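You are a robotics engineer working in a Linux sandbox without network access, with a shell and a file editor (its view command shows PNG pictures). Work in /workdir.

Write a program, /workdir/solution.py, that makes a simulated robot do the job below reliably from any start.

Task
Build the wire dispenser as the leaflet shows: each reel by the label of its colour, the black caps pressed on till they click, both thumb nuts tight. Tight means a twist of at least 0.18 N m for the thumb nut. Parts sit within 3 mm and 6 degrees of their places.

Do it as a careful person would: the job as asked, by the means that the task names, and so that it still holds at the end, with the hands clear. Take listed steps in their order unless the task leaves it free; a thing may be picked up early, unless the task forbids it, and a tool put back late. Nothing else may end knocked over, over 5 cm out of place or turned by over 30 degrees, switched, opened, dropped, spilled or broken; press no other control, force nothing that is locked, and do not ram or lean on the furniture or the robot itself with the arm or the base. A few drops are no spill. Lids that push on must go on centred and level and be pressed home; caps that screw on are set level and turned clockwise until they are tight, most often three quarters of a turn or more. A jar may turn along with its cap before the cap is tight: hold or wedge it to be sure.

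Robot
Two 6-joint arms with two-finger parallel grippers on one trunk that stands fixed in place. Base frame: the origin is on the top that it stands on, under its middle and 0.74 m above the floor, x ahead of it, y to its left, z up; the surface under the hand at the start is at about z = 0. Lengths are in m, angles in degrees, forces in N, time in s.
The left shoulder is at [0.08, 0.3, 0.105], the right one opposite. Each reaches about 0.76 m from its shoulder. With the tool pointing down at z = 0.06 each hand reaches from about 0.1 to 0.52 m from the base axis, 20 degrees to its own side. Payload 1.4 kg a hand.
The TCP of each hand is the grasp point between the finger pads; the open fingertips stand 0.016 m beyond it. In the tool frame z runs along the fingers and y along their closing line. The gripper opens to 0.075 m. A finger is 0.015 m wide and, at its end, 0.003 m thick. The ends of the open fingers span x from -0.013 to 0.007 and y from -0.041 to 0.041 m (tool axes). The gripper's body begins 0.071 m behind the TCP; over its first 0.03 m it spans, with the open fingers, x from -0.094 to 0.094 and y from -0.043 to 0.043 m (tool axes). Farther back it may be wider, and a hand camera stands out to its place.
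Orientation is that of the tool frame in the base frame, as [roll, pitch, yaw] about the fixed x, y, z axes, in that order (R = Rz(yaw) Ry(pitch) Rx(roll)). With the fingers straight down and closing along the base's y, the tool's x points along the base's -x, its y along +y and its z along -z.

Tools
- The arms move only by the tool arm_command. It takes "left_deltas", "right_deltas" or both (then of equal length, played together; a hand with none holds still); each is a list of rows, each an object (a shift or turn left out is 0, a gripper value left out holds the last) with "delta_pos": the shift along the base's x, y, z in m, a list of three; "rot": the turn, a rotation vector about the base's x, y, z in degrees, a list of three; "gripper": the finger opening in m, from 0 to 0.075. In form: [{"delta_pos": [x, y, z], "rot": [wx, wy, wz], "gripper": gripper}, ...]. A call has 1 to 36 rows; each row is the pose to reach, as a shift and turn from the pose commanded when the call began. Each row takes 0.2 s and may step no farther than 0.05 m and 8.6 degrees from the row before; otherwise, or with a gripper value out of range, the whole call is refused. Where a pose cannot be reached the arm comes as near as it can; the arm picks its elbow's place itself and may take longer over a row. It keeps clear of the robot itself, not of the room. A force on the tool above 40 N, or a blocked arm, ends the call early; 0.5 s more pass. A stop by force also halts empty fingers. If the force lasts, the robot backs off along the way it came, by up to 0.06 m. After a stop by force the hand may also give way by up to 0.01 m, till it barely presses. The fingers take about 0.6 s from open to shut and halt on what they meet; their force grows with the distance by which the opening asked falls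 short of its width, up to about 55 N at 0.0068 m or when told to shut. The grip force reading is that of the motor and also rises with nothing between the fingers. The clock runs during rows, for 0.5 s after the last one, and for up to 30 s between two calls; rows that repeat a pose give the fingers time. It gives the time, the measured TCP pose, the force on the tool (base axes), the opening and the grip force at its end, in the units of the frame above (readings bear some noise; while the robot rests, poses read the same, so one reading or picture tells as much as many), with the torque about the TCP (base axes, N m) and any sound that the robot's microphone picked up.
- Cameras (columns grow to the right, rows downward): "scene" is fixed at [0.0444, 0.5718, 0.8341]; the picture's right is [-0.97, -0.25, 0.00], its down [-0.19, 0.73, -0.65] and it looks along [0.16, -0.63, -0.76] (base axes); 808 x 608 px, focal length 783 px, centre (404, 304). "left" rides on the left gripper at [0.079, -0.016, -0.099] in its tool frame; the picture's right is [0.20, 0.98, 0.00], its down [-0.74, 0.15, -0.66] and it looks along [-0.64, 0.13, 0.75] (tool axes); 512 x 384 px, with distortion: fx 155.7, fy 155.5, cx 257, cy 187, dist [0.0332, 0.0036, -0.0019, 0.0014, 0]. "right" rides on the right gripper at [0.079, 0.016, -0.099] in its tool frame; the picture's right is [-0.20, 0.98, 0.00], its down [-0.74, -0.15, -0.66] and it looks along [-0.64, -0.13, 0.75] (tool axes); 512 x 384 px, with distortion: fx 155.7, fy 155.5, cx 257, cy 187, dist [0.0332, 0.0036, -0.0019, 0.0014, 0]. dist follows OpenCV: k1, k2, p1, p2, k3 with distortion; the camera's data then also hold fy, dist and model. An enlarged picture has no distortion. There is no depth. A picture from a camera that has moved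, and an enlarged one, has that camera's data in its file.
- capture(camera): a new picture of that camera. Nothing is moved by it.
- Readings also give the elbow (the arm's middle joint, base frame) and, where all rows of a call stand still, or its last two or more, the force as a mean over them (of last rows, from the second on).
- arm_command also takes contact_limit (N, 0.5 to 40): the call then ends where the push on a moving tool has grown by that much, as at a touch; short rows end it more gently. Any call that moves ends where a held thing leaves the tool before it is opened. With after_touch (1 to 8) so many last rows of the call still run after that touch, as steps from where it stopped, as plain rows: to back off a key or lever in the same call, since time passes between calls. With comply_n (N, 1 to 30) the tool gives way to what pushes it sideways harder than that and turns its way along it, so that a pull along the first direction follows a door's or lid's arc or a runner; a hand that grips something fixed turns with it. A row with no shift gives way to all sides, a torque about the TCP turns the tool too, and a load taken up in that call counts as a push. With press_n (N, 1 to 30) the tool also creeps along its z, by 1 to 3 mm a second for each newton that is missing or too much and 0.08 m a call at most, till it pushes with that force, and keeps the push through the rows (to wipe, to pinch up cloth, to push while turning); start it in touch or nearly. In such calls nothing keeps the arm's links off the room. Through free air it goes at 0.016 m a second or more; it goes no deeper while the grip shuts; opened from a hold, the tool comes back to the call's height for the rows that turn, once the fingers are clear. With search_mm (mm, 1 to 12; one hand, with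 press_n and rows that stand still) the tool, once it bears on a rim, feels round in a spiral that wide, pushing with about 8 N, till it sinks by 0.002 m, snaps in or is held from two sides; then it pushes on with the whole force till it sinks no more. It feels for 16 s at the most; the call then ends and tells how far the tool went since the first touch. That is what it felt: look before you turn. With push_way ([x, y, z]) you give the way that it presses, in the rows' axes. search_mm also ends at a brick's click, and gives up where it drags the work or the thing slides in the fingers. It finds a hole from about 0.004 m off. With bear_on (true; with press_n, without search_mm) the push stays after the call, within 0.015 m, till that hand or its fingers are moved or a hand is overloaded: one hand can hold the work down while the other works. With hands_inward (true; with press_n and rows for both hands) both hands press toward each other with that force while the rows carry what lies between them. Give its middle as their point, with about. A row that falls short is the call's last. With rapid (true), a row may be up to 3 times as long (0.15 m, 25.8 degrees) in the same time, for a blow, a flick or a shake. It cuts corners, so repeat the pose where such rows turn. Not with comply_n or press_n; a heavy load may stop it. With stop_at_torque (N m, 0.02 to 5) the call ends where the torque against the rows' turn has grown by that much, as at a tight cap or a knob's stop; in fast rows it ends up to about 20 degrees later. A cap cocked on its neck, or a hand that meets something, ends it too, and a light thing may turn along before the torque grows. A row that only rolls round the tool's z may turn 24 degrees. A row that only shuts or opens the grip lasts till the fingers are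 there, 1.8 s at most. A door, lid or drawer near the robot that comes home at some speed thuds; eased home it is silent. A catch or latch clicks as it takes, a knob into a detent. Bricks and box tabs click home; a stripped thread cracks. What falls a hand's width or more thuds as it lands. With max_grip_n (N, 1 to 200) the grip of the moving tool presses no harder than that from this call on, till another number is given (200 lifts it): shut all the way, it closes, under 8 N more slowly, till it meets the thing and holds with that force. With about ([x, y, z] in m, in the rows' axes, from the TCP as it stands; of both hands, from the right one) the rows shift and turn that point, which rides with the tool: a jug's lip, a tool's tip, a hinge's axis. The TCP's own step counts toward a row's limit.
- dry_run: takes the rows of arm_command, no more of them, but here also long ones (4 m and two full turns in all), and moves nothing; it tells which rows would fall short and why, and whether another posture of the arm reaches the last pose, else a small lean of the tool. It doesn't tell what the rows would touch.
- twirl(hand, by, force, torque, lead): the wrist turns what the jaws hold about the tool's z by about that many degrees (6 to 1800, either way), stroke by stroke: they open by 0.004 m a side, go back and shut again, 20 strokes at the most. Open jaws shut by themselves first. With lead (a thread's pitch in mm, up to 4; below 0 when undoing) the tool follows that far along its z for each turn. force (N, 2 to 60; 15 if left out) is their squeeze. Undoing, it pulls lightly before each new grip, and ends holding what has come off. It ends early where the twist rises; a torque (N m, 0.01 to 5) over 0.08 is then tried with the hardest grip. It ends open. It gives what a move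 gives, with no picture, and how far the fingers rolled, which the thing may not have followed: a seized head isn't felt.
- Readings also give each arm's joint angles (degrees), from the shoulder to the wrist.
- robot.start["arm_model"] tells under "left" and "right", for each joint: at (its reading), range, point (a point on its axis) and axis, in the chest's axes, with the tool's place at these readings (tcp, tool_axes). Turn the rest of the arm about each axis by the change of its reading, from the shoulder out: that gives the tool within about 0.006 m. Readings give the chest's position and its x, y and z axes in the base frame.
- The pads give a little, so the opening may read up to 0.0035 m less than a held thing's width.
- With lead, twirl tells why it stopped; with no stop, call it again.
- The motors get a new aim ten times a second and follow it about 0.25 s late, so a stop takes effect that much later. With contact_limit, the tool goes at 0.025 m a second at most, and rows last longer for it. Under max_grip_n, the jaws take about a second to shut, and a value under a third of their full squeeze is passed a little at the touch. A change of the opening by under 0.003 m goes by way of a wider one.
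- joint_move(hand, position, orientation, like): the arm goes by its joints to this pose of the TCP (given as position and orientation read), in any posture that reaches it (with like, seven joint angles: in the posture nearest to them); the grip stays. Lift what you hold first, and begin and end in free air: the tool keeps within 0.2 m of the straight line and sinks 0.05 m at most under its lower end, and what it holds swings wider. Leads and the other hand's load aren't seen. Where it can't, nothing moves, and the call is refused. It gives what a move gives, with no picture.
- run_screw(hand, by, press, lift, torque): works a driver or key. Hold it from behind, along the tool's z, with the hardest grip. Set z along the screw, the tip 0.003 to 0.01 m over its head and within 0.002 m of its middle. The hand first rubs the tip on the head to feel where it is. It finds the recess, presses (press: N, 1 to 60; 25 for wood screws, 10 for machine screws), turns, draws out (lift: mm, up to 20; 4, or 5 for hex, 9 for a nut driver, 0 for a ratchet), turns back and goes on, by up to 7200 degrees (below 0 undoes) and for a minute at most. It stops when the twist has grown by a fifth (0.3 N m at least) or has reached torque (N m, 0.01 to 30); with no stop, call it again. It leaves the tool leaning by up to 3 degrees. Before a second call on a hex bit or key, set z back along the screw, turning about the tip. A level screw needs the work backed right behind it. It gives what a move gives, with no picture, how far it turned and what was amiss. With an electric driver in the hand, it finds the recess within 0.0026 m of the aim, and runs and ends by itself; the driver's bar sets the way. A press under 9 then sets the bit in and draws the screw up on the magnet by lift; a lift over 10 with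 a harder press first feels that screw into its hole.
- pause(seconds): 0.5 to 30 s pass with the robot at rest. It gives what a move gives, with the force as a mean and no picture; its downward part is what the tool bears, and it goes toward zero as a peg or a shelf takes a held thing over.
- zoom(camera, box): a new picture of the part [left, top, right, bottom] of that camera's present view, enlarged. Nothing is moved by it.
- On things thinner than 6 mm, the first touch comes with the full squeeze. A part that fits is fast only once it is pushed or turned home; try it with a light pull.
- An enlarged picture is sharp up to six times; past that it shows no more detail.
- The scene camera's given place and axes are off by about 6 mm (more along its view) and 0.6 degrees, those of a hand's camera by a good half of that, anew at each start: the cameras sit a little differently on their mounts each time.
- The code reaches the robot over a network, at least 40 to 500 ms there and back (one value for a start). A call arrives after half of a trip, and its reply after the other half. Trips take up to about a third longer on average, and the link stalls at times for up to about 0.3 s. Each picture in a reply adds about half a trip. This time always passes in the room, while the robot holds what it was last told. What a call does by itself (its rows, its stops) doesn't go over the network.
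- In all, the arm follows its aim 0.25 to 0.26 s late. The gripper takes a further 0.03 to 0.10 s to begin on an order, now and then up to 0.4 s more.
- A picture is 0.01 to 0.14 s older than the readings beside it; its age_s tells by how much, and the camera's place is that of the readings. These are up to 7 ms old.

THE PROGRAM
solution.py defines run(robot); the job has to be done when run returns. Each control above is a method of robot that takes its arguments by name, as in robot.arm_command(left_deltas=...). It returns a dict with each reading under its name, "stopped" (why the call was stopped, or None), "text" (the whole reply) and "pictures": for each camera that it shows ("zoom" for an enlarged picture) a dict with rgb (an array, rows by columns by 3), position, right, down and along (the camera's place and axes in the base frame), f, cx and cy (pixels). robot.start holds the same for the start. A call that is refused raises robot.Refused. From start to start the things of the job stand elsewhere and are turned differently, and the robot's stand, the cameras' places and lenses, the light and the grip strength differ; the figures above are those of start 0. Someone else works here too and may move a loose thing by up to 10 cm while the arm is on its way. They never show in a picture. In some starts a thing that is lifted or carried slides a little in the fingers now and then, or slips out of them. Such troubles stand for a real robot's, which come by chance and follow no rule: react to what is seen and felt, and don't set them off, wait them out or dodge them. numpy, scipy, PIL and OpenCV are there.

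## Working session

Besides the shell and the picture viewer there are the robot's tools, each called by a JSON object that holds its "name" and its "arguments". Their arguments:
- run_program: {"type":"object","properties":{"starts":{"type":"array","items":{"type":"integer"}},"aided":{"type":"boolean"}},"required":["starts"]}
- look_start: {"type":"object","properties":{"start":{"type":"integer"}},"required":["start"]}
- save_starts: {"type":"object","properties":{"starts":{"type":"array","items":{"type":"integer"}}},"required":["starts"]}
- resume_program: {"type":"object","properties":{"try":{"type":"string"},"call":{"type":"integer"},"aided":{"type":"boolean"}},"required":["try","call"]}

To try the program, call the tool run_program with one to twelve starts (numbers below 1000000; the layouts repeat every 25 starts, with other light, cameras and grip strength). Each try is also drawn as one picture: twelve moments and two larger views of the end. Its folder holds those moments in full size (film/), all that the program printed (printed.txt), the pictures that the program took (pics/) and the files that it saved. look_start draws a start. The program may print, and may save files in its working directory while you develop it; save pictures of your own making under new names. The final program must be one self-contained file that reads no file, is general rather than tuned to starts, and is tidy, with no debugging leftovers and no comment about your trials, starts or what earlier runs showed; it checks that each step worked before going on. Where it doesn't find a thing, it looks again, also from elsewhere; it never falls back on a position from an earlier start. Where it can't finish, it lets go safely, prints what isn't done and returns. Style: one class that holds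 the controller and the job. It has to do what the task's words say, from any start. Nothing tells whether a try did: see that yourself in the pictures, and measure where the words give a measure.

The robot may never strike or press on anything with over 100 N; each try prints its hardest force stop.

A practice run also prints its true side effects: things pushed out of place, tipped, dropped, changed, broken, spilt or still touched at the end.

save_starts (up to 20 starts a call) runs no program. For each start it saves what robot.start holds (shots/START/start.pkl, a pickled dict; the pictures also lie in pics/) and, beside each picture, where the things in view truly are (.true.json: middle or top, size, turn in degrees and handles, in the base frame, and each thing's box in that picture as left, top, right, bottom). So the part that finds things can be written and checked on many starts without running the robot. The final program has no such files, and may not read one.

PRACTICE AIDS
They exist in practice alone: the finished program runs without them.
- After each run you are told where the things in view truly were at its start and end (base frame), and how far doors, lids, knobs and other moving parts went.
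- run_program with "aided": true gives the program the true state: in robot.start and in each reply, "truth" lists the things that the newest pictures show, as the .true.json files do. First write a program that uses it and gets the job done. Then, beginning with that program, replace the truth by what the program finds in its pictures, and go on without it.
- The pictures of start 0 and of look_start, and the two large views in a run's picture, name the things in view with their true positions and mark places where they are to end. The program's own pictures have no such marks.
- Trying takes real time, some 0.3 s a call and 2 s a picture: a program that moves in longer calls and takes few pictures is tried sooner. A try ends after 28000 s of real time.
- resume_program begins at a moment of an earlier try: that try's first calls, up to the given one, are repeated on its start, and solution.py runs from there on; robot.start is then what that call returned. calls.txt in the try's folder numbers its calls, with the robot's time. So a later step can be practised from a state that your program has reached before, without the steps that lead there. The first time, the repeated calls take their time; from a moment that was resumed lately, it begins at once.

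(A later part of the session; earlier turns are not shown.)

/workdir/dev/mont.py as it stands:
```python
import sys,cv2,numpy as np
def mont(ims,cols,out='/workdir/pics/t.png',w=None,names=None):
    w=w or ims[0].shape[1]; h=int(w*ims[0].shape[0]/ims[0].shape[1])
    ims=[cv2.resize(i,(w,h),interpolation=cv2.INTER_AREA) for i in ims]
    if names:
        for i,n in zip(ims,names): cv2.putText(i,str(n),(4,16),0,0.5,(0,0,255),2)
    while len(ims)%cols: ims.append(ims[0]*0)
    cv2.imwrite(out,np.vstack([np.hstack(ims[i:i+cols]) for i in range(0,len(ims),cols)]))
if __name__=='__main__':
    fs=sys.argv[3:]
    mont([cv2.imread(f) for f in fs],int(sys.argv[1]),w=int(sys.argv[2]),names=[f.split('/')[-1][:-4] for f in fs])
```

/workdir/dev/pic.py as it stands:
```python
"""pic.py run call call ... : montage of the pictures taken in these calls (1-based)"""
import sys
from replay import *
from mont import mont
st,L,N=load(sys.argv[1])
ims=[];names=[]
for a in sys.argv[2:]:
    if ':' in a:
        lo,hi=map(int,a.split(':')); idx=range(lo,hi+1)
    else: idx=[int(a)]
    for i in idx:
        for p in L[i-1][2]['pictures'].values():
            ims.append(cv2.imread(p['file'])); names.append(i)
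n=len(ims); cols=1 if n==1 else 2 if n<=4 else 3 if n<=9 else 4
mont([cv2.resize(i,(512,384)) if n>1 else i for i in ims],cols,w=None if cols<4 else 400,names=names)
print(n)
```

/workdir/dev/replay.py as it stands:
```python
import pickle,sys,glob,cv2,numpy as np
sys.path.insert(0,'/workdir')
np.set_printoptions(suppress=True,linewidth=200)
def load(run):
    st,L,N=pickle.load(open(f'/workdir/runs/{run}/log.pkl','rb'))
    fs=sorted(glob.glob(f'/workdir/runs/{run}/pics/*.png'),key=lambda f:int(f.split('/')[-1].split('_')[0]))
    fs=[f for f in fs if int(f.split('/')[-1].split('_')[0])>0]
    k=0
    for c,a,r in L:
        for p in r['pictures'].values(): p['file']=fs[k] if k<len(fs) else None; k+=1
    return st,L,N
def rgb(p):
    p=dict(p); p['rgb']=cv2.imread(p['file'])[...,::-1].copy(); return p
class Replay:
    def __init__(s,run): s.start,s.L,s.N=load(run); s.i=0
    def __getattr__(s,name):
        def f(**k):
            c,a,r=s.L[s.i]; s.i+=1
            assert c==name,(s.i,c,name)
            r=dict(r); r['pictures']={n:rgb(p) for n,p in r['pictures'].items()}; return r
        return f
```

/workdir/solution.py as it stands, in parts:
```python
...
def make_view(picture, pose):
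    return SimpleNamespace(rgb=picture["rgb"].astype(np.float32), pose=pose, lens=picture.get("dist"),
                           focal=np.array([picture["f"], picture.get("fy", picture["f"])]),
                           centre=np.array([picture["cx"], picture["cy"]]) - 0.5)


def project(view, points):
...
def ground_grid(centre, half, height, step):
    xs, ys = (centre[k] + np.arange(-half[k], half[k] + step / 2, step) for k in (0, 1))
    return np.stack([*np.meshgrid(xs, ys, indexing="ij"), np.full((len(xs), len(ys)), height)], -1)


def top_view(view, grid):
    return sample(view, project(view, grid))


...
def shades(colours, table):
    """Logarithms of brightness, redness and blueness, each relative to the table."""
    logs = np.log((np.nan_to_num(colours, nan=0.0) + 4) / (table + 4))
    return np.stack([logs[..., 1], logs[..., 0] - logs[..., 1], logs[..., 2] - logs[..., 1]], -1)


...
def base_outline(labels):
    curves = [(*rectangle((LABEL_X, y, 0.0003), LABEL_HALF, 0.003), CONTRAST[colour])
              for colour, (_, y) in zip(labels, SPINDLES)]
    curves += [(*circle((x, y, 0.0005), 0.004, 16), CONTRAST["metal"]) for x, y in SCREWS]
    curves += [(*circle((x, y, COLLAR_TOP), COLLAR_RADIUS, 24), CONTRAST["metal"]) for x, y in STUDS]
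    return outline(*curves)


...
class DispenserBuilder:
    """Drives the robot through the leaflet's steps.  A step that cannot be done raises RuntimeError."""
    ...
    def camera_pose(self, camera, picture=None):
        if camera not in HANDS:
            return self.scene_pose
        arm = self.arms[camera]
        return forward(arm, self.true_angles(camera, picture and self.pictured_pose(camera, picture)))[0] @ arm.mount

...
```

```bash
cd /workdir && f(){ grep -v '^\.\.\.\.' runs/014_start$1/printed.txt | awk -v a=$2 -v b=$3 '{ if (match($0,/^\[[0-9]+\]/)) n=substr($0,2,RLENGTH-2)+0; else if (match($0,/^  #[0-9]+/)) n=substr($0,4,RLENGTH-3)+0; if(n>=a&&n<=b) print}' | sed 's/; the commanded pose.*//' | cut -c1-${4:-150}; }; declare -f f > dev/f.sh; f 28 71 103; echo; f 28 773 821; for s in 28 29 30 33; do echo $s; grep -B1 -A3 "since the first touch" runs/014_start$s/printed.txt | grep " line" | sed 's/.*line \[\([^]]*\)\].*\[\(.*\)\]/\1 F \2/' | awk '{printf "%s(%s) ", $3,$NF} END{print ""}'; done
```

```text
[71] survey 
   felt washer: 0.98@0.222,0.122 0.77@0.212,-0.209 0.76@0.142,-0.090 
   blue reel: 0.97@0.286,0.051 
   green reel: 0.97@0.446,0.103 
   red reel: 0.98@0.096,0.114 
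   black cap: 1.00@0.205,-0.313 1.00@0.271,-0.367 1.00@0.405,-0.379 
   nylon roller: 1.00@0.210,-0.154 1.00@0.260,-0.051 1.00@0.319,-0.425 0.58@0.517,-0.104 0.57@0.521,0.035 0.56@0.512,-0.317 0.56@0.523,0.082 
   guard: 0.93@0.498,-0.456 
   thumb nut: 0.99@0.261,-0.443 0.97@0.284,-0.509
[71] ===== felt washer [0.048 0.085] 102.3
[71] pick felt washer [0.222 0.122 0.   ] right 69 6 0.0 direct
[75] loose felt washer 1.0 [218.  124.3   4. ] [-0.7 -3.   4. ] -0.0
[77] loose felt washer 1.0 [217.4 124.    4. ] [-0.6 -0.4  0. ] -0.0
[78]     settle [0.5 1.2 1.2]
[79]     settle [-0.4 -0.1 -1.3]
[80]     down [1.  1.  0.8]
[81] take 70 6 0.0391 [-3.8, -7.1, 0.3]
[84] held 0.97 1 [-1.4  0.2 16.6] [-0.5  0.2 -2. ] [-0.4 -0.8  0. ]
[86] sight right 150 45 [0.5  0.3  0.52 4.3  8.38 1.35] [-0.5  1.9 -0.2] [ 0.27  0.11 -0.05]
[86] line [  2.2   5.2 -58.6] [0. 0. 0.] [-1.2, -0.7, 0.3]
[87]     settle [ 0.1  0.2 -0. ]
[88] held 0.96 1 [-1.4  0.3 16.6] [ 0.  0. -0.] [-0.2 -0.   0. ]
[90] sight right 127 27 [0.55 0.47 0.76 9.1  9.55 2.22] [-0.8  2.4 -0.3] [0.23 0.14 0.  ]
[90] line [ -0.5   0.3 -51.9] [0. 0. 0.] [-0.4, 0.4, 1.2]
[92] held 0.78 8 [-1.7  0.2 16.9] [-0.3 -0.   0.4] [-0.1 -0.5  0. ]
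[94] sight right 128 32 [0.14 0.17 0.43 6.63 6.28 2.18] [-2.   2.7 -0.1] [0.21 0.11 0.05]
[94] line [ -1.1  -0.8 -12.3] [0. 0. 0.] [0.1, -0.6, 1.9]
  #95 t=194.5 arm_command: None | the right tool went since the first touch: [0.0, 0.0002, -0.0001]
[96] held 0.78 8 [-1.5  0.3 16.4] [ 0.2  0.  -0.5] [-0.   0.1  0. ]
[98] sight right 128 33 [0.11 0.19 0.4  6.62 6.39 2.32] [-2.5  3.  -1.2] [ 0.27  0.1  -0.03]
[98] line [-0.1 -1.1  0.3] [0. 0. 0.] [-3.1, -2.6, 10.3]
[102] sight right 112 21 [ 0.15  0.17  0.5  11.19  9.68  3.52] [-2.1  2.8  0.5] [0.17 0.08 0.02]
[103] seated felt washer 0.86 [-0.4  1.3  0.5] [ 0.1  0.1 -0. ]
[103] ===== felt washer [0.048 0.   ] 198.7

[773] seated thumb nut 0.97 [-0.2 -0.1  0.2] [ 0.  -0.1 -0. ]
[773] ===== thumb nut [-0.052 -0.062] 1537.5
[773] pick thumb nut [ 0.284 -0.509  0.   ] right -43 6 0.0 direct
[776] loose thumb nut 1.0 [ 286.  -513.6    1.2] [-1.4  0.2  1.2] -0.0
[778] loose thumb nut 1.0 [ 285.8 -512.4    1.9] [-0.1  1.2  0.7] -0.0
[779]     settle [-0.3 -0.9 -0.3]
[780]     down [-0.5 -0.3  1.1]
[781]     down [ 0.7  0.4 -0.4]
[782] take -43 6 0.025 [0.5, 0.3, 0.2]
[785] held 0.54 8 [-0.8  0.1 17.8] [-0.9  0.1 -1. ] [ 0.  -1.2 -0. ]
[787] sight right 167 57 [0.3  0.23 0.46 3.34 5.57 1.63] [-1.5 -0.6 -0.1] [ 0.06  0.11 -0.09]
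[787] line [  0.5   0.5 -23.1] [0. 0. 0.] [-3.0, -0.8, -1.6]
[788]     settle [-1.7  0.2 -0. ]
[789]     settle [0.7 1.1 1. ]
[790]     settle [-0.4 -0.4  0.6]
[791] held 0.71 8 [-1.9  0.  19.3] [-1.1 -0.1  1.5] [-0.  -0.4  0. ]
[793] sight right 165 59 [0.26 0.22 0.46 3.35 5.54 1.64] [-1.7 -1.1 -0.4] [ 0.07  0.11 -0.11]
[793] line [  0.3  -1.3 -13.4] [0. 0. 0.] [-0.9, -0.4, 1.3]
[794]     settle [-0.7 -0.1 -0.6]
[795]     settle [ 1.4 -0.3  0.6]
[796]     settle [-0.2  0.7 -0.3]
[797] held 0.71 8 [-1.5  0.  18.5] [ 0.4 -0.  -0.8] [-0.  -0.6  0. ]
[799] sight right 155 50 [0.27 0.22 0.46 3.41 5.7  1.64] [-1.7 -0.6 -0.2] [ 0.02  0.08 -0.  ]
[799] line [  0.    0.6 -14.7] [0. 0. 0.] [0.1, -1.0, 0.9]
[801] held 0.7 8 [-2.5 -0.2 19.8] [-1.  -0.2  1.3] [-0.  -0.4  0. ]
[803] sight right 155 52 [0.22 0.21 0.41 2.99 5.25 1.68] [-2.2  0.1 -0.6] [0.05 0.16 0.09]
[803] line [-0.2 -0.6 -7.9] [0. 0. 0.] [1.5, 0.8, 10.8]
[805] sight right 157 54 [0.22 0.21 0.41 3.   5.27 1.69] [-2.2  0.1 -0.6] [0.07 0.16 0.09]
[807]   stroke 102 [ 3.8  6.2 11.6] [-0.2, 0.02, 0.08] [1.5, -0.9, 14.7] 0.025
[810]     settle [-1.4  0.1  2.7]
[811]     settle [ 0.  -0.4 -0.2]
[816] sight right 164 55 [0.32 0.25 0.43 3.51 5.59 1.63] [-1.7 -0.9  0.2] [-0.01  0.07 -0.03]
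[817] seated thumb nut 0.26 [-0.  -0.  -0.8] [ 0.  0. -0.]
[820] sight right 184 55 [0.39 0.26 0.49 3.54 6.34 1.67] [-1.5 -0.7 -0. ] [ 0.08  0.12 -0.  ]
[821] seated thumb nut 0.27 [ 0.  -0.   7.5] [ 0.1  0.  -0. ]
[821] LOST thumb nut
28
-12.3(1.9) 0.3(10.3) -12.5(1.8) 0.1(8.2) -17.2(1.4) -0.2(7.9) -11.(0.7) -1.2(7.8) -14.7(-0.6) -0.1(4.8) -8.7(2.0) -0.2(10.8) -10.8(2.5) -0.1(7.3) -9.8(1.8) -0.2(10.1) -9.3(1.0) 0.4(8.3) -8.2(6.7) -8.8(6.5) -8.8(8.5) 
29
-12.8(2.3) -0.(7.8) -14.(2.0) -0.(12.8) -17.5(1.4) -0.2(9.3) -10.8(0.2) -0.5(9.5) -10.9(1.2) 0.1(13.5) -11.8(0.3) 0.(9.1) -7.5(2.1) -0.3(11.1) -7.2(1.3) -1.(11.2) 
30
-13.4(1.8) 0.2(12.9) -14.2(1.7) 0.1(12.8) -17.3(1.8) -0.2(13.1) -31.(7.0) 0.(3.0) -31.2(5.8) -0.2(4.1) -7.7(1.5) -0.(8.1) -7.8(1.2) -0.4(12.2) -8.8(1.5) -0.2(12.8) -6.3(1.2) 0.1(9.6) 
33
-8.1(0.6) -0.3(9.0) -38.8(11.6) -0.1(1.4) -7.9(2.1) -0.1(6.5) -4.6(0.3) 1.9(6.4) -10.8(0.6) 0.2(8.3) -8.6(0.2) 0.2(2.1) -5.5(2.1) -0.4(8.2) -7.5(1.7) -0.5(8.7) -6.4(1.5) -0.8(11.4) -4.8(0.8) 0.(7.4) -10.(3.3) -7.2(6.1) 
```

```bash
cd /workdir/dev && python3 pic.py 014_start28 773 785 791 801 803 817 821 856 927
```

```text
9
```

View /workdir/pics/t.png

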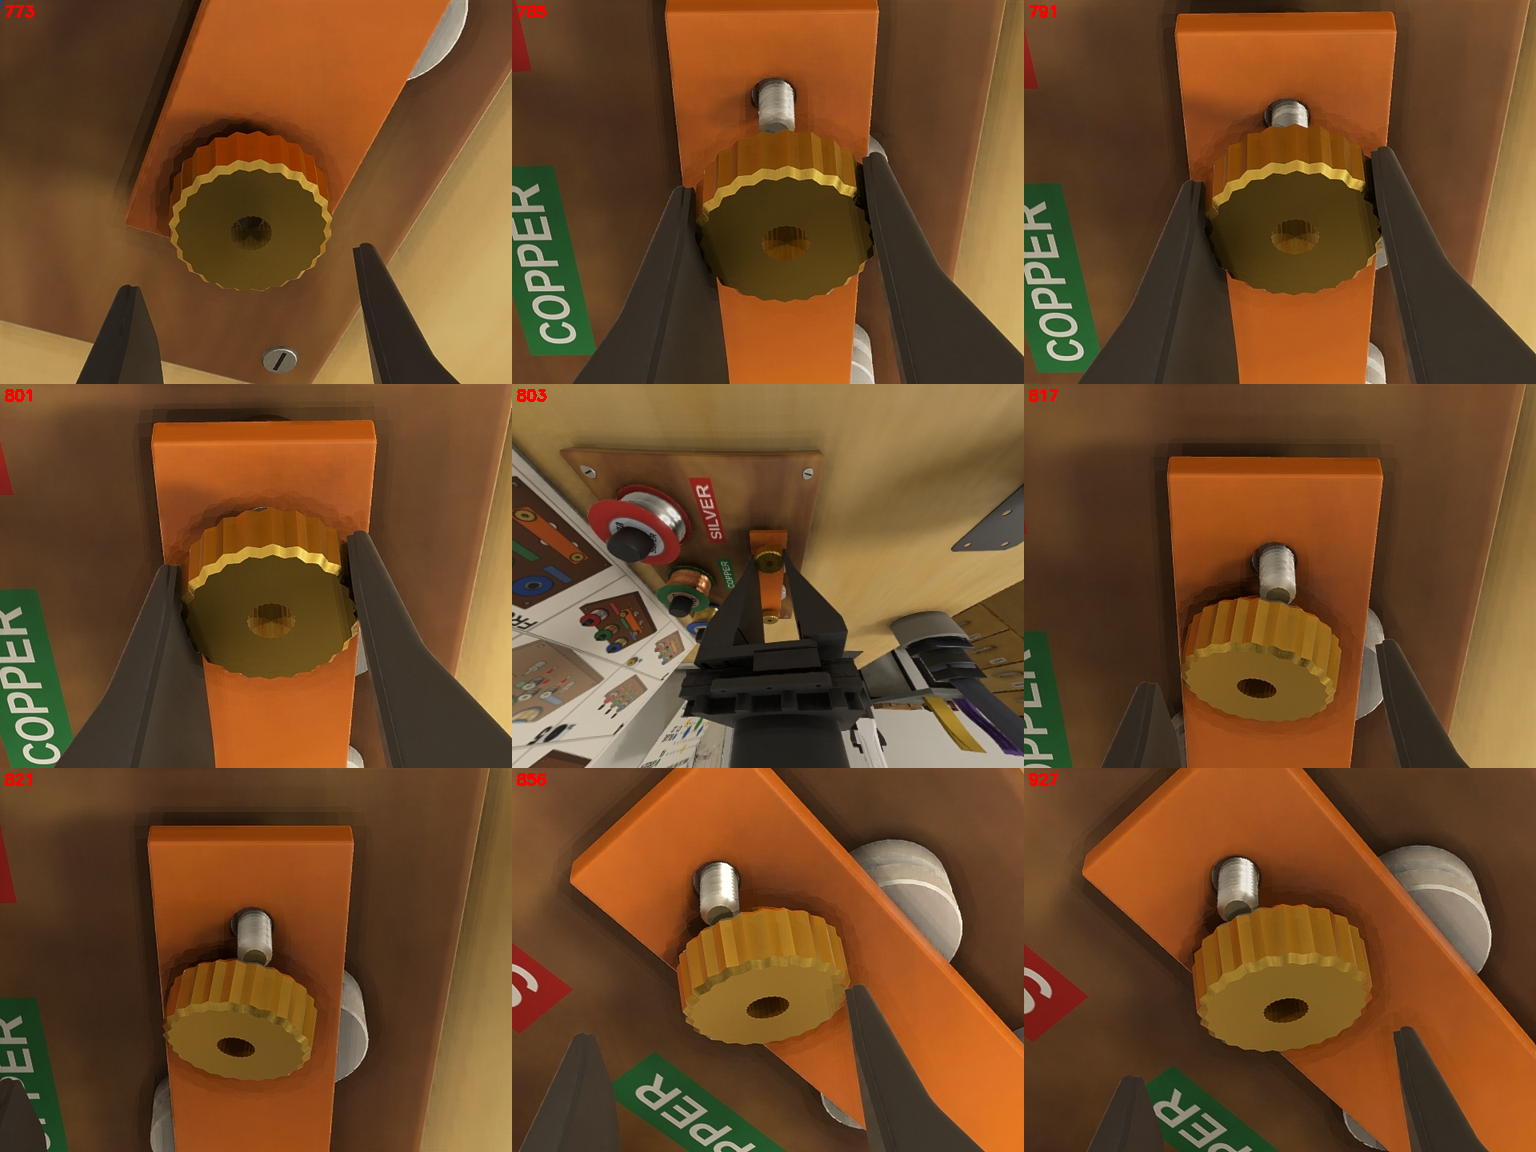

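```bash
cd /workdir && . dev/f.sh; f 29 576 860 130 | grep -vE "settle|sight|down|^   " | head -90
```

```text
[576] seated nylon roller 0.98 [ 0.1 -0.   1.3] [ 0.2  0.  -0. ]
[576] ===== guard [-0.052  0.   ] 1024.6
[592] survey 
[652] survey 
[657] pick guard [ 0.455 -0.456  0.012] right -90 6 1.96 direct
[660] loose guard 1.0 [ 454.4 -438.6   12.1] [-1.3 -0.1  0.1] 93.7
[662] loose guard 0.94 [ 454.2 -438.9   11.9] [-0.3 -0.3 -0.2] 93.6
[665] take -86 6 0.033 [-5.5, 2.4, 1.8]
[668] held 1.0 1 [-2.8  0.1 17. ] [-0.3  0.1 -0.6] [ 0.  -0.4  0.2]
[670] line [  0.9   2.  -30. ] [0.3 0.1 0.5] [0.2, 0.3, 0.3]
[673] held 0.96 1 [-2.9  0.1 17.1] [-0.2 -0.1  0.1] [0.1 0.  0. ]
[675] line [ -0.1  -0.1 -20. ] [ 0.   0.3 -0.2] [-0.9, 0.1, 0.8]
[677] held 0.73 8 [-2.9 -0.  17. ] [ 0.1 -0.1 -0.1] [0.  0.5 0.2]
[679] line [-0.4 -0.3 -7.2] [ 0.6  0.2 -0.1] [0.1, -1.0, 1.3]
  #680 t=1359.8 arm_command: None | the right tool went since the first touch: [0.0003, -0.0001, -0.0021]
[681] held 0.8 8 [-2.8  0.  14.7] [ 0.1  0.1 -2.3] [-0.1  0.7 -0. ]
[683] line [ 0.  -0.2 -1. ] [ 0.2 -0.4  0.2] [-0.1, 4.1, 11.2]
[688] seated guard 0.88 [1.2 0.1 1.1] [-0.4  0.3 -0.1]
[688] ===== thumb nut [-0.052  0.062] 1363.3
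[705] survey 
[712] pick thumb nut [ 0.27  -0.532  0.   ] right -48 6 0.0 direct
[715] loose thumb nut 0.94 [ 268.5 -530.     1.4] [-0.2 -0.7  1.4] -0.0
[717] loose thumb nut 0.99 [ 267.5 -530.     2.1] [-1.   0.   0.6] -0.0
[720] take -48 6 0.0249 [-2.7, 2.7, -0.1]
[723] held 0.77 8 [-3.6 -0.1 20. ] [-2.7 -0.1  0.4] [-0. -1.  0.]
[725] line [  1.   -1.7 -22.1] [0. 0. 0.] [-1.3, -0.8, 0.4]
[729] held 0.71 8 [-3.3 -0.1 19.8] [ 0.3 -0.  -0.2] [-0.  -0.2  0. ]
[731] line [ -0.6   0.4 -15.8] [0. 0. 0.] [-0.3, 0.1, 1.1]
[733] held 0.75 8 [-4.2 -0.3 21.1] [-0.9 -0.2  1.3] [-0.  -0.7  0. ]
[735] line [ 0.2 -0.4 -8. ] [0. 0. 0.] [-2.1, -1.5, 6.9]
[739]   stroke 124 [-1.2  5.9 13.1] [-0.1, -0.05, 0.05] [2.1, 0.5, 10.3] 0.0249
[749] seated thumb nut 0.13 [ 0.1 -0.  -1.5] [-0.  0.  0.]
[753] seated thumb nut 0.17 [-0.   0.  12.9] [0. 0. 0.]
[753] LOST thumb nut
[770] survey 
[785] survey 
[785] pick thumb nut [ 0.293 -0.082  0.018] right 73 6 0.02 direct
[788] loose thumb nut 0.97 [295.8 -79.4  18.7] [ 0.5 -1.   0.7] -0.0
[790] loose thumb nut 1.0 [296.3 -80.7  19.4] [ 0.5 -1.4  0.6] -0.0
[794] take 58 6 0.0248 [-2.4, -1.9, -0.7]
[797] held 0.69 8 [-3.9 -0.4 22.5] [-3.6 -0.4  3.2] [-0.  -2.1 -0. ]
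[799] line [  1.5  -2.  -20.4] [0. 0. 0.] [1.4, 0.7, 1.6]
[803] held 0.65 8 [-3.7 -0.5 22.2] [ 0.3 -0.1 -0.2] [-0. -0.  0.]
[805] line [ -0.8  -0.3 -14.6] [0. 0. 0.] [0.2, 0.1, 1.4]
[809] held 0.62 8 [-3.6 -0.4 22.1] [ 0.1  0.1 -0.1] [-0.   0.3  0. ]
[811] line [  1.   -0.3 -15.5] [0. 0. 0.] [0.1, -0.1, 0.8]
[815] held 0.65 8 [-3.5 -0.5 22.1] [ 0.1 -0.  -0.1] [-0.   0.1  0. ]
[817] line [ -0.1  -0.1 -14.5] [0. 0. 0.] [-0.8, 0.5, 1.7]
[819] held 0.77 8 [-2.5 -0.4 21. ] [ 1.   0.1 -1.1] [-0.  -0.7  0. ]
[821] line [-0.6  0.8 -8. ] [0. 0. 0.] [1.7, 1.2, 11.1]
[825]   stroke 124 [-2.3  7.2 12.7] [-0.14, -0.06, 0.06] [1.1, 0.6, 11.9] 0.0246
[835] seated thumb nut 0.17 [ 0.  -0.  -1.4] [0. 0. 0.]
[839] seated thumb nut 0.16 [ 0.  -0.  -1.4] [0. 0. 0.]
[839] LOST thumb nut
[856] survey 
```

```bash
cd /workdir && . dev/f.sh; f 29 70 71 130; f 29 592 592 130; cd dev; python3 - <<'E'
from replay import *
from mont import mont
import solution as S
ims=[]
for s in (25,26,27,28,29,30,32,33):
    st,L,N=load(f'014_start{s}')
    p=[p for c,a,r in L for k,p in r['pictures'].items() if k=='scene'][0]
    ims.append(cv2.resize(cv2.imread(p['file']),(512,384))); print(s,N[-1]['tables'])
mont(ims,3,names=[25,26,27,28,29,30,32,33])
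E
```

```text
[71] survey 
   felt washer: 0.93@0.218,0.106 0.90@0.233,-0.033 0.88@0.225,-0.218 
   blue reel: 0.96@0.380,0.032 
   green reel: 0.95@0.426,0.190 
   red reel: 0.87@0.144,-0.048 
   black cap: 0.79@0.253,-0.359 0.60@0.303,-0.393 0.59@0.384,-0.354 
   nylon roller: 1.00@0.123,-0.395 1.00@0.142,-0.325 1.00@0.256,-0.134 0.60@0.523,-0.134 0.59@0.531,0.058 0.58@0.515,-0.341 0.57@0
   guard:  
   thumb nut: 
[71] ===== felt washer [0.048 0.085] 95.9
[71] pick felt washer [ 0.233 -0.033  0.   ] right 57 6 0.0 direct
[592] survey 
   felt washer:  
   blue reel:  
   green reel:  
   red reel:  
   black cap:  
   nylon roller: 0.59@0.523,-0.135 0.59@0.531,0.058 0.59@0.515,-0.341 0.58@0.547,0.296 0.57@0.529,0.008 
   guard:  
   thumb nut: 
25 {'scene': array([161.10156, 133.32422,  82.16748], dtype=float32), 'right': array([199.05566 , 160.64941 ,  91.631836], dtype=float32), 'left': array([176.05127, 136.80615,  80.6875 ], dtype=float32)}
26 {'scene': array([168.75   , 136.73633,  79.24609], dtype=float32), 'right': array([197.70312, 158.32031,  92.01953], dtype=float32), 'left': array([183.4707 , 152.1543 ,  90.81836], dtype=float32)}
27 {'scene': array([165.125   , 137.1626  ,  97.453125], dtype=float32), 'right': array([158.11328, 139.     ,  93.19873], dtype=float32)}
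28 {'scene': array([147.1289  , 117.359375,  67.6875  ], dtype=float32), 'right': array([172.79492, 137.5957 ,  78.08203], dtype=float32), 'left': array([189.     , 154.     ,  92.43945], dtype=float32)}
29 {'scene': array([178.99902 , 152.      ,  97.453125], dtype=float32), 'right': array([199.19238, 165.02539, 103.84375], dtype=float32), 'left': array([177.60059, 153.78125, 102.08594], dtype=float32)}
30 {'scene': array([193.52344 , 160.25    , 103.668945], dtype=float32), 'right': array([205.28125, 178.15625, 113.4375 ], dtype=float32), 'left': array([213.60645, 182.21875, 119.46387], dtype=float32)}
32 {'scene': array([195.92432 , 167.11816 , 105.095215], dtype=float32), 'right': array([189.64844, 159.5664 , 100.03125], dtype=float32), 'left': array([169.4502 , 149.78125,  97.64258], dtype=float32)}
33 {'scene': array([184.02832, 155.51953,  98.25   ], dtype=float32), 'right': array([192.96875, 151.4961 ,  90.08008], dtype=float32), 'left': array([202.      , 168.83594 , 102.984375], dtype=float32)}
```

View /workdir/pics/t.png

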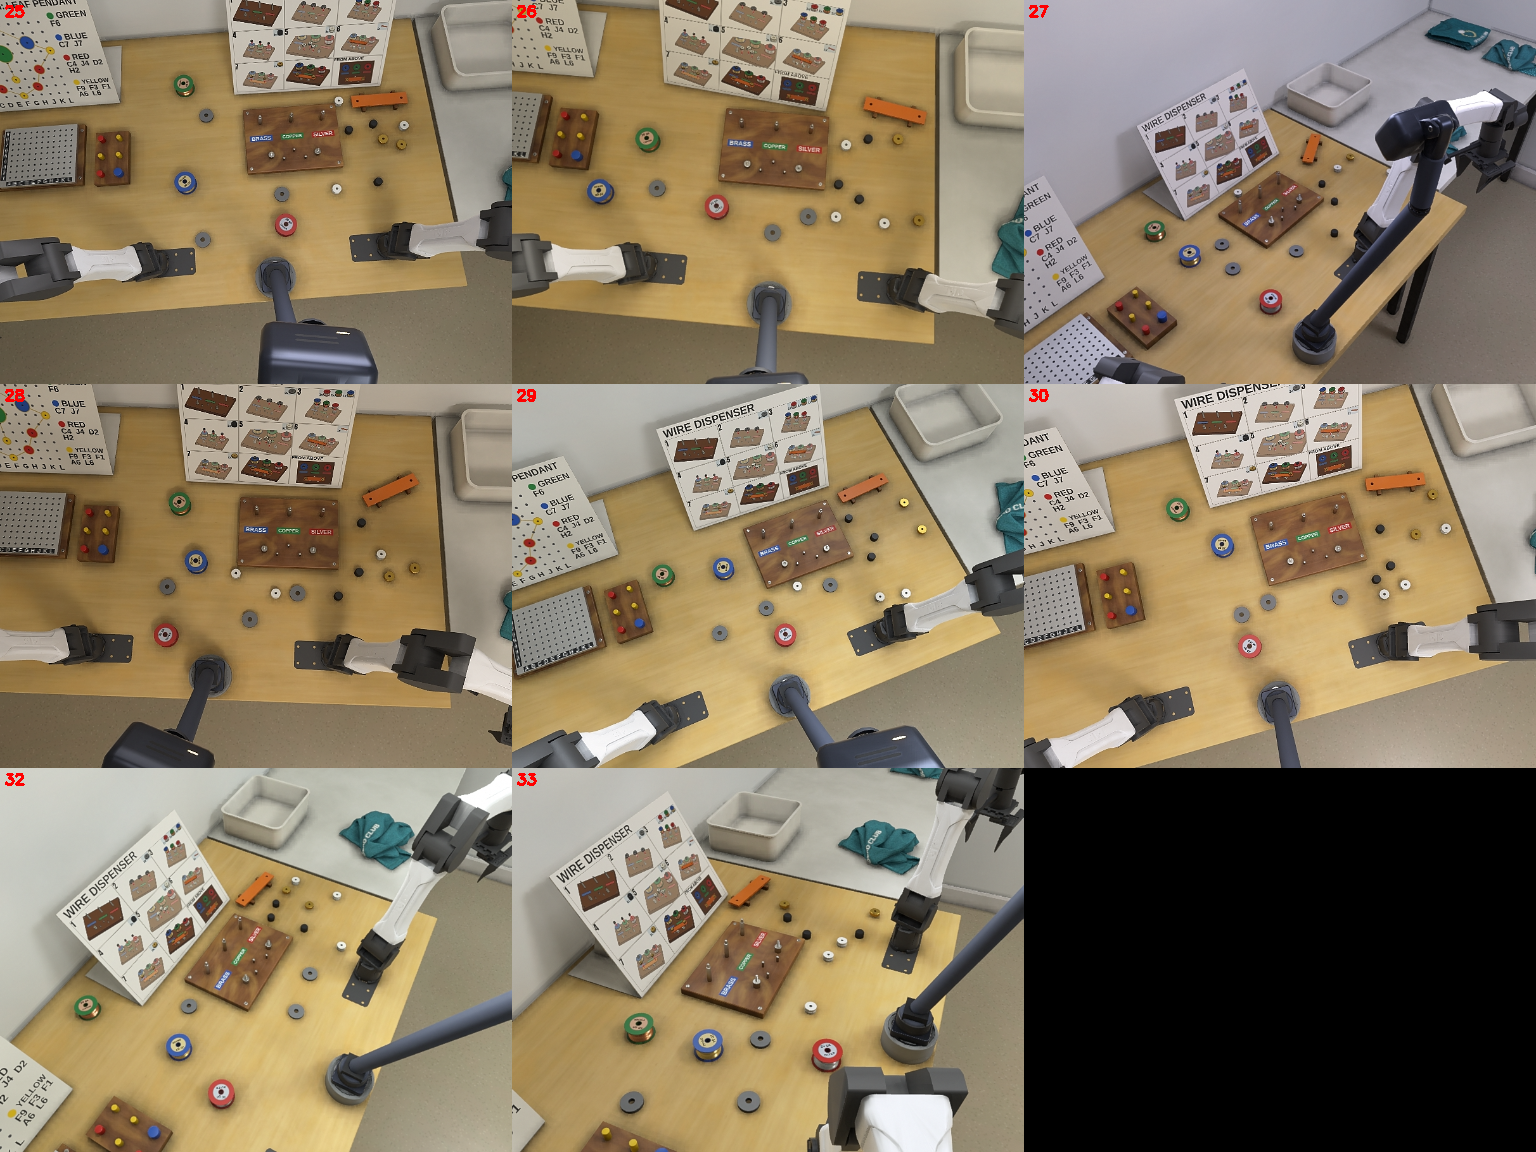

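```bash
cd /workdir/dev; cat > t30.py <<'E'
from replay import *
import solution as S
from mont import mont
def builder(run):
    st,L,N=load(run)
    class R: start=st
    b=S.DispenserBuilder(R()); s=N[-1]
    b.arms,b.base,b.bare,b.tables,b.scene_pose,b.labels=(s[k] for k in('arms','base','bare','tables','scene','labels'))
    b.base_shape=S.base_outline(b.labels); b.L=L
    return b
def view(b,i):
    """view of call i (1-based), with the readings of that moment"""
    c,a,r=b.L[i-1]; cam=a['camera']
    b.reading=next((x[2] for x in b.L[i-1::-1] if 'left_position' in x[2]),b.robot.start)
    p=rgb(list(r['pictures'].values())[0]); return S.make_view(p,b.camera_pose(cam,p))
if __name__=='__main__':
    b=builder('014_start29'); ims=[]
    for name,xy,z in (('guard',(.454,-.439),.018),('guard',(.455,-.48),.018),('nut',(.2675+.007,-.530),.014),('cap',(.303,-.393),.016),('cap',(.384,-.354),.016),('table',(.33,-.5),0)):
        for i in range(57,72):
            v=view(b,i); px=S.project(v,np.array([*xy,z]))
            if 20<px[0]<v.rgb.shape[1]-20 and 20<px[1]<v.rgb.shape[0]-20:
                c=S.top_view(v,S.ground_grid(xy,(.002,.002),z,.001)).reshape(-1,3); print(name,i,np.median(c,0),np.median(S.shades(c,b.tables['scene']),0).round(2)); 
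                x,y=px.astype(int); ims.append(cv2.resize(cv2.getRectSubPix(v.rgb[...,::-1].astype(np.uint8),(200,150),(int(x),int(y))),(400,300))); break
    b=builder('014_start25')
    for i in (174-3,175,176,177,178,236):
        r=b.L[i-1][2]
        if r['pictures']: ims.append(cv2.resize(cv2.imread(list(r['pictures'].values())[0]['file']),(400,300)))
    mont(ims,3)
E
python3 t30.py
```

```text
guard 57 [230.01855 142.38477  90.     ] [-0.06  0.31 -0.01]
guard 57 [228.98047 140.63086  83.97949] [-0.08  0.32 -0.07]
nut 57 [135.14062  119.13672   60.703125] [-0.24 -0.05 -0.21]
cap 57 [ 98.17578 101.98242 105.71973] [-0.39 -0.2   0.47]
cap 57 [100.90625  103.958984 108.06055 ] [-0.37 -0.19  0.47]
table 57 [214.65625  187.96875  125.953125] [ 0.21 -0.03  0.04]
```

View /workdir/pics/t.png

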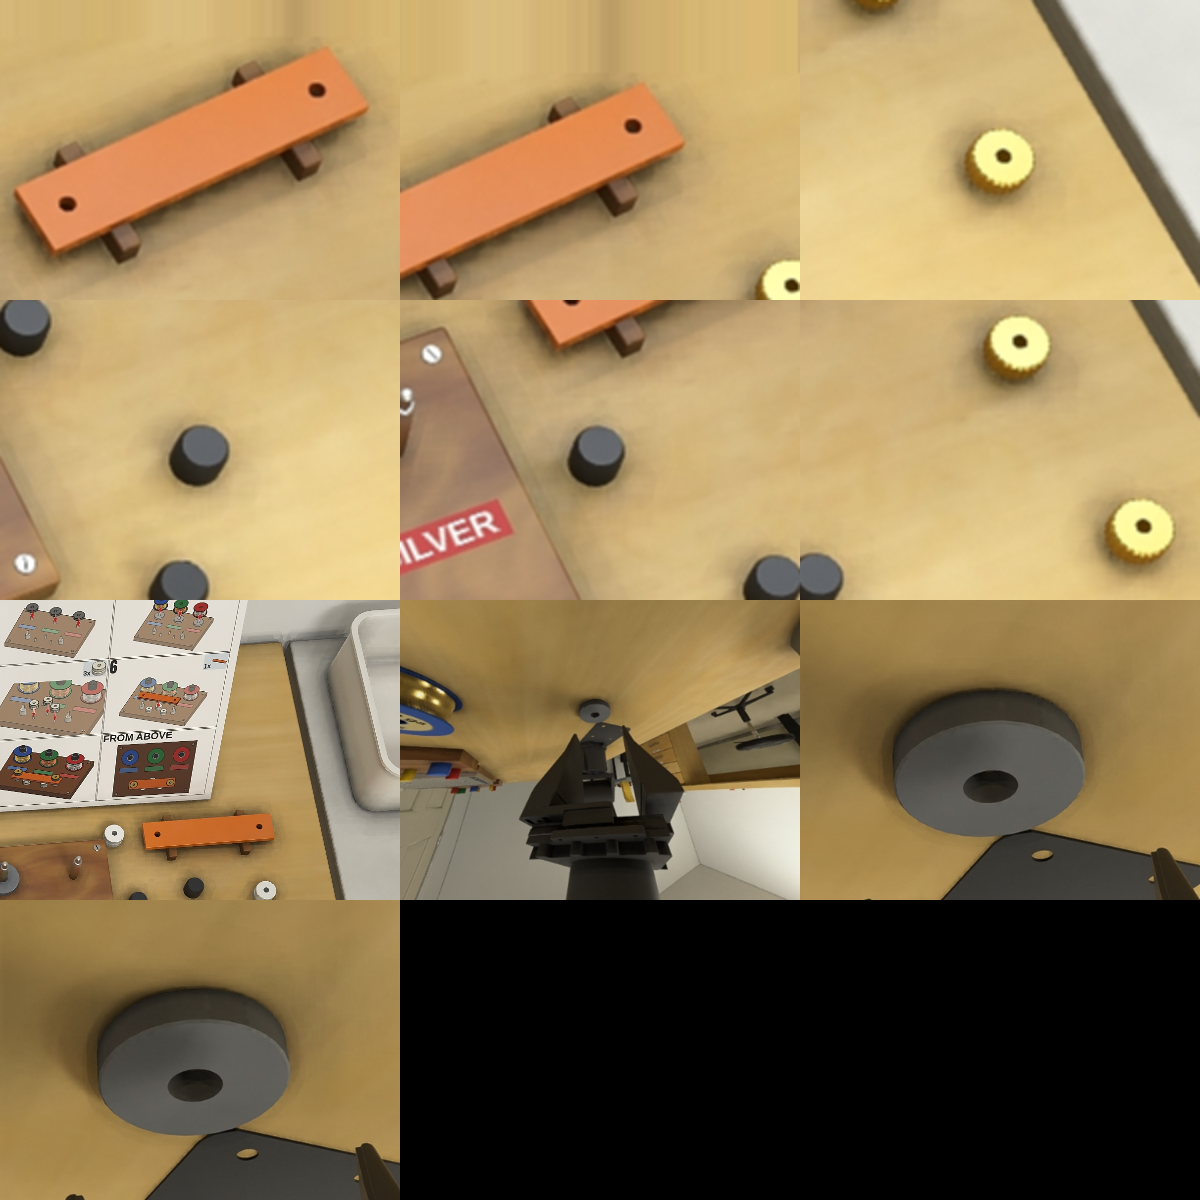

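```bash
cd /workdir/dev; cat > t31.py <<'E'
from t30 import *
ims=[];names=[]
for run,hand in (('014_start26','left'),('014_start27','right')):
    st,L,N=load(run)
    F=[cv2.imread(r['pictures']['zoom']['file']) for c,a,r in L if c=='zoom' and a['box']==[176,130,336,250] and a['camera']==hand]
    ims+=[F[0],F[3],np.max(F,0)]; names+=[run]*3; print(len(F))
mont(ims,3,names=names)
E
python3 t31.py
```

```text
7
7
```

View /workdir/pics/t.png

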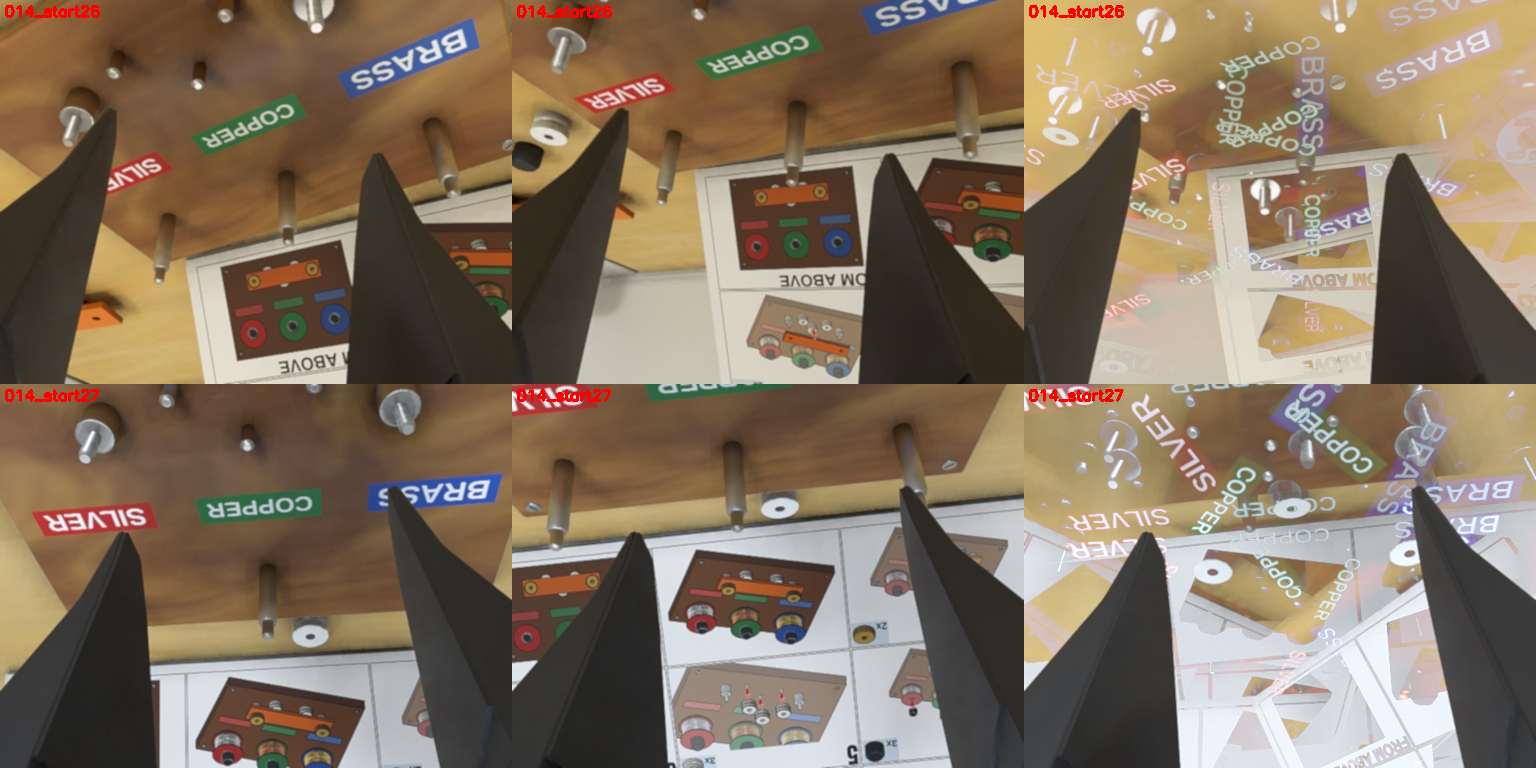

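{"name": "save_starts", "arguments": {"starts": [100,101,102,103,104,105,106,107,108,109,110,111,112,113,114,115,116,117,118,119]}}

```text
shots/100: start.pkl, pics/000_scene.true.json, pics/000_right.true.json, pics/000_left.true.json
shots/101: start.pkl, pics/000_scene.true.json, pics/000_right.true.json, pics/000_left.true.json
shots/102: start.pkl, pics/000_scene.true.json, pics/000_right.true.json, pics/000_left.true.json
shots/103: start.pkl, pics/000_scene.true.json, pics/000_right.true.json, pics/000_left.true.json
shots/104: start.pkl, pics/000_scene.true.json, pics/000_right.true.json, pics/000_left.true.json
shots/105: start.pkl, pics/000_scene.true.json, pics/000_right.true.json, pics/000_left.true.json
shots/106: start.pkl, pics/000_scene.true.json, pics/000_right.true.json, pics/000_left.true.json
shots/107: start.pkl, pics/000_scene.true.json, pics/000_right.true.json, pics/000_left.true.json
shots/108: start.pkl, pics/000_scene.true.json, pics/000_right.true.json, pics/000_left.true.json
shots/109: start.pkl, pics/000_scene.true.json, pics/000_right.true.json, pics/000_left.true.json
shots/110: start.pkl, pics/000_scene.true.json, pics/000_right.true.json, pics/000_left.true.json
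shots/111: start.pkl, pics/000_scene.true.json, pics/000_right.true.json, pics/000_left.true.json
shots/112: start.pkl, pics/000_scene.true.json, pics/000_right.true.json, pics/000_left.true.json
shots/113: start.pkl, pics/000_scene.true.json, pics/000_right.true.json, pics/000_left.true.json
shots/114: start.pkl, pics/000_scene.true.json, pics/000_right.true.json, pics/000_left.true.json
shots/115: start.pkl, pics/000_scene.true.json, pics/000_right.true.json, pics/000_left.true.json
shots/116: start.pkl, pics/000_scene.true.json, pics/000_right.true.json, pics/000_left.true.json
shots/117: start.pkl, pics/000_scene.true.json, pics/000_right.true.json, pics/000_left.true.json
shots/118: start.pkl, pics/000_scene.true.json, pics/000_right.true.json, pics/000_left.true.json
shots/119: start.pkl, pics/000_scene.true.json, pics/000_right.true.json, pics/000_left.true.json
```

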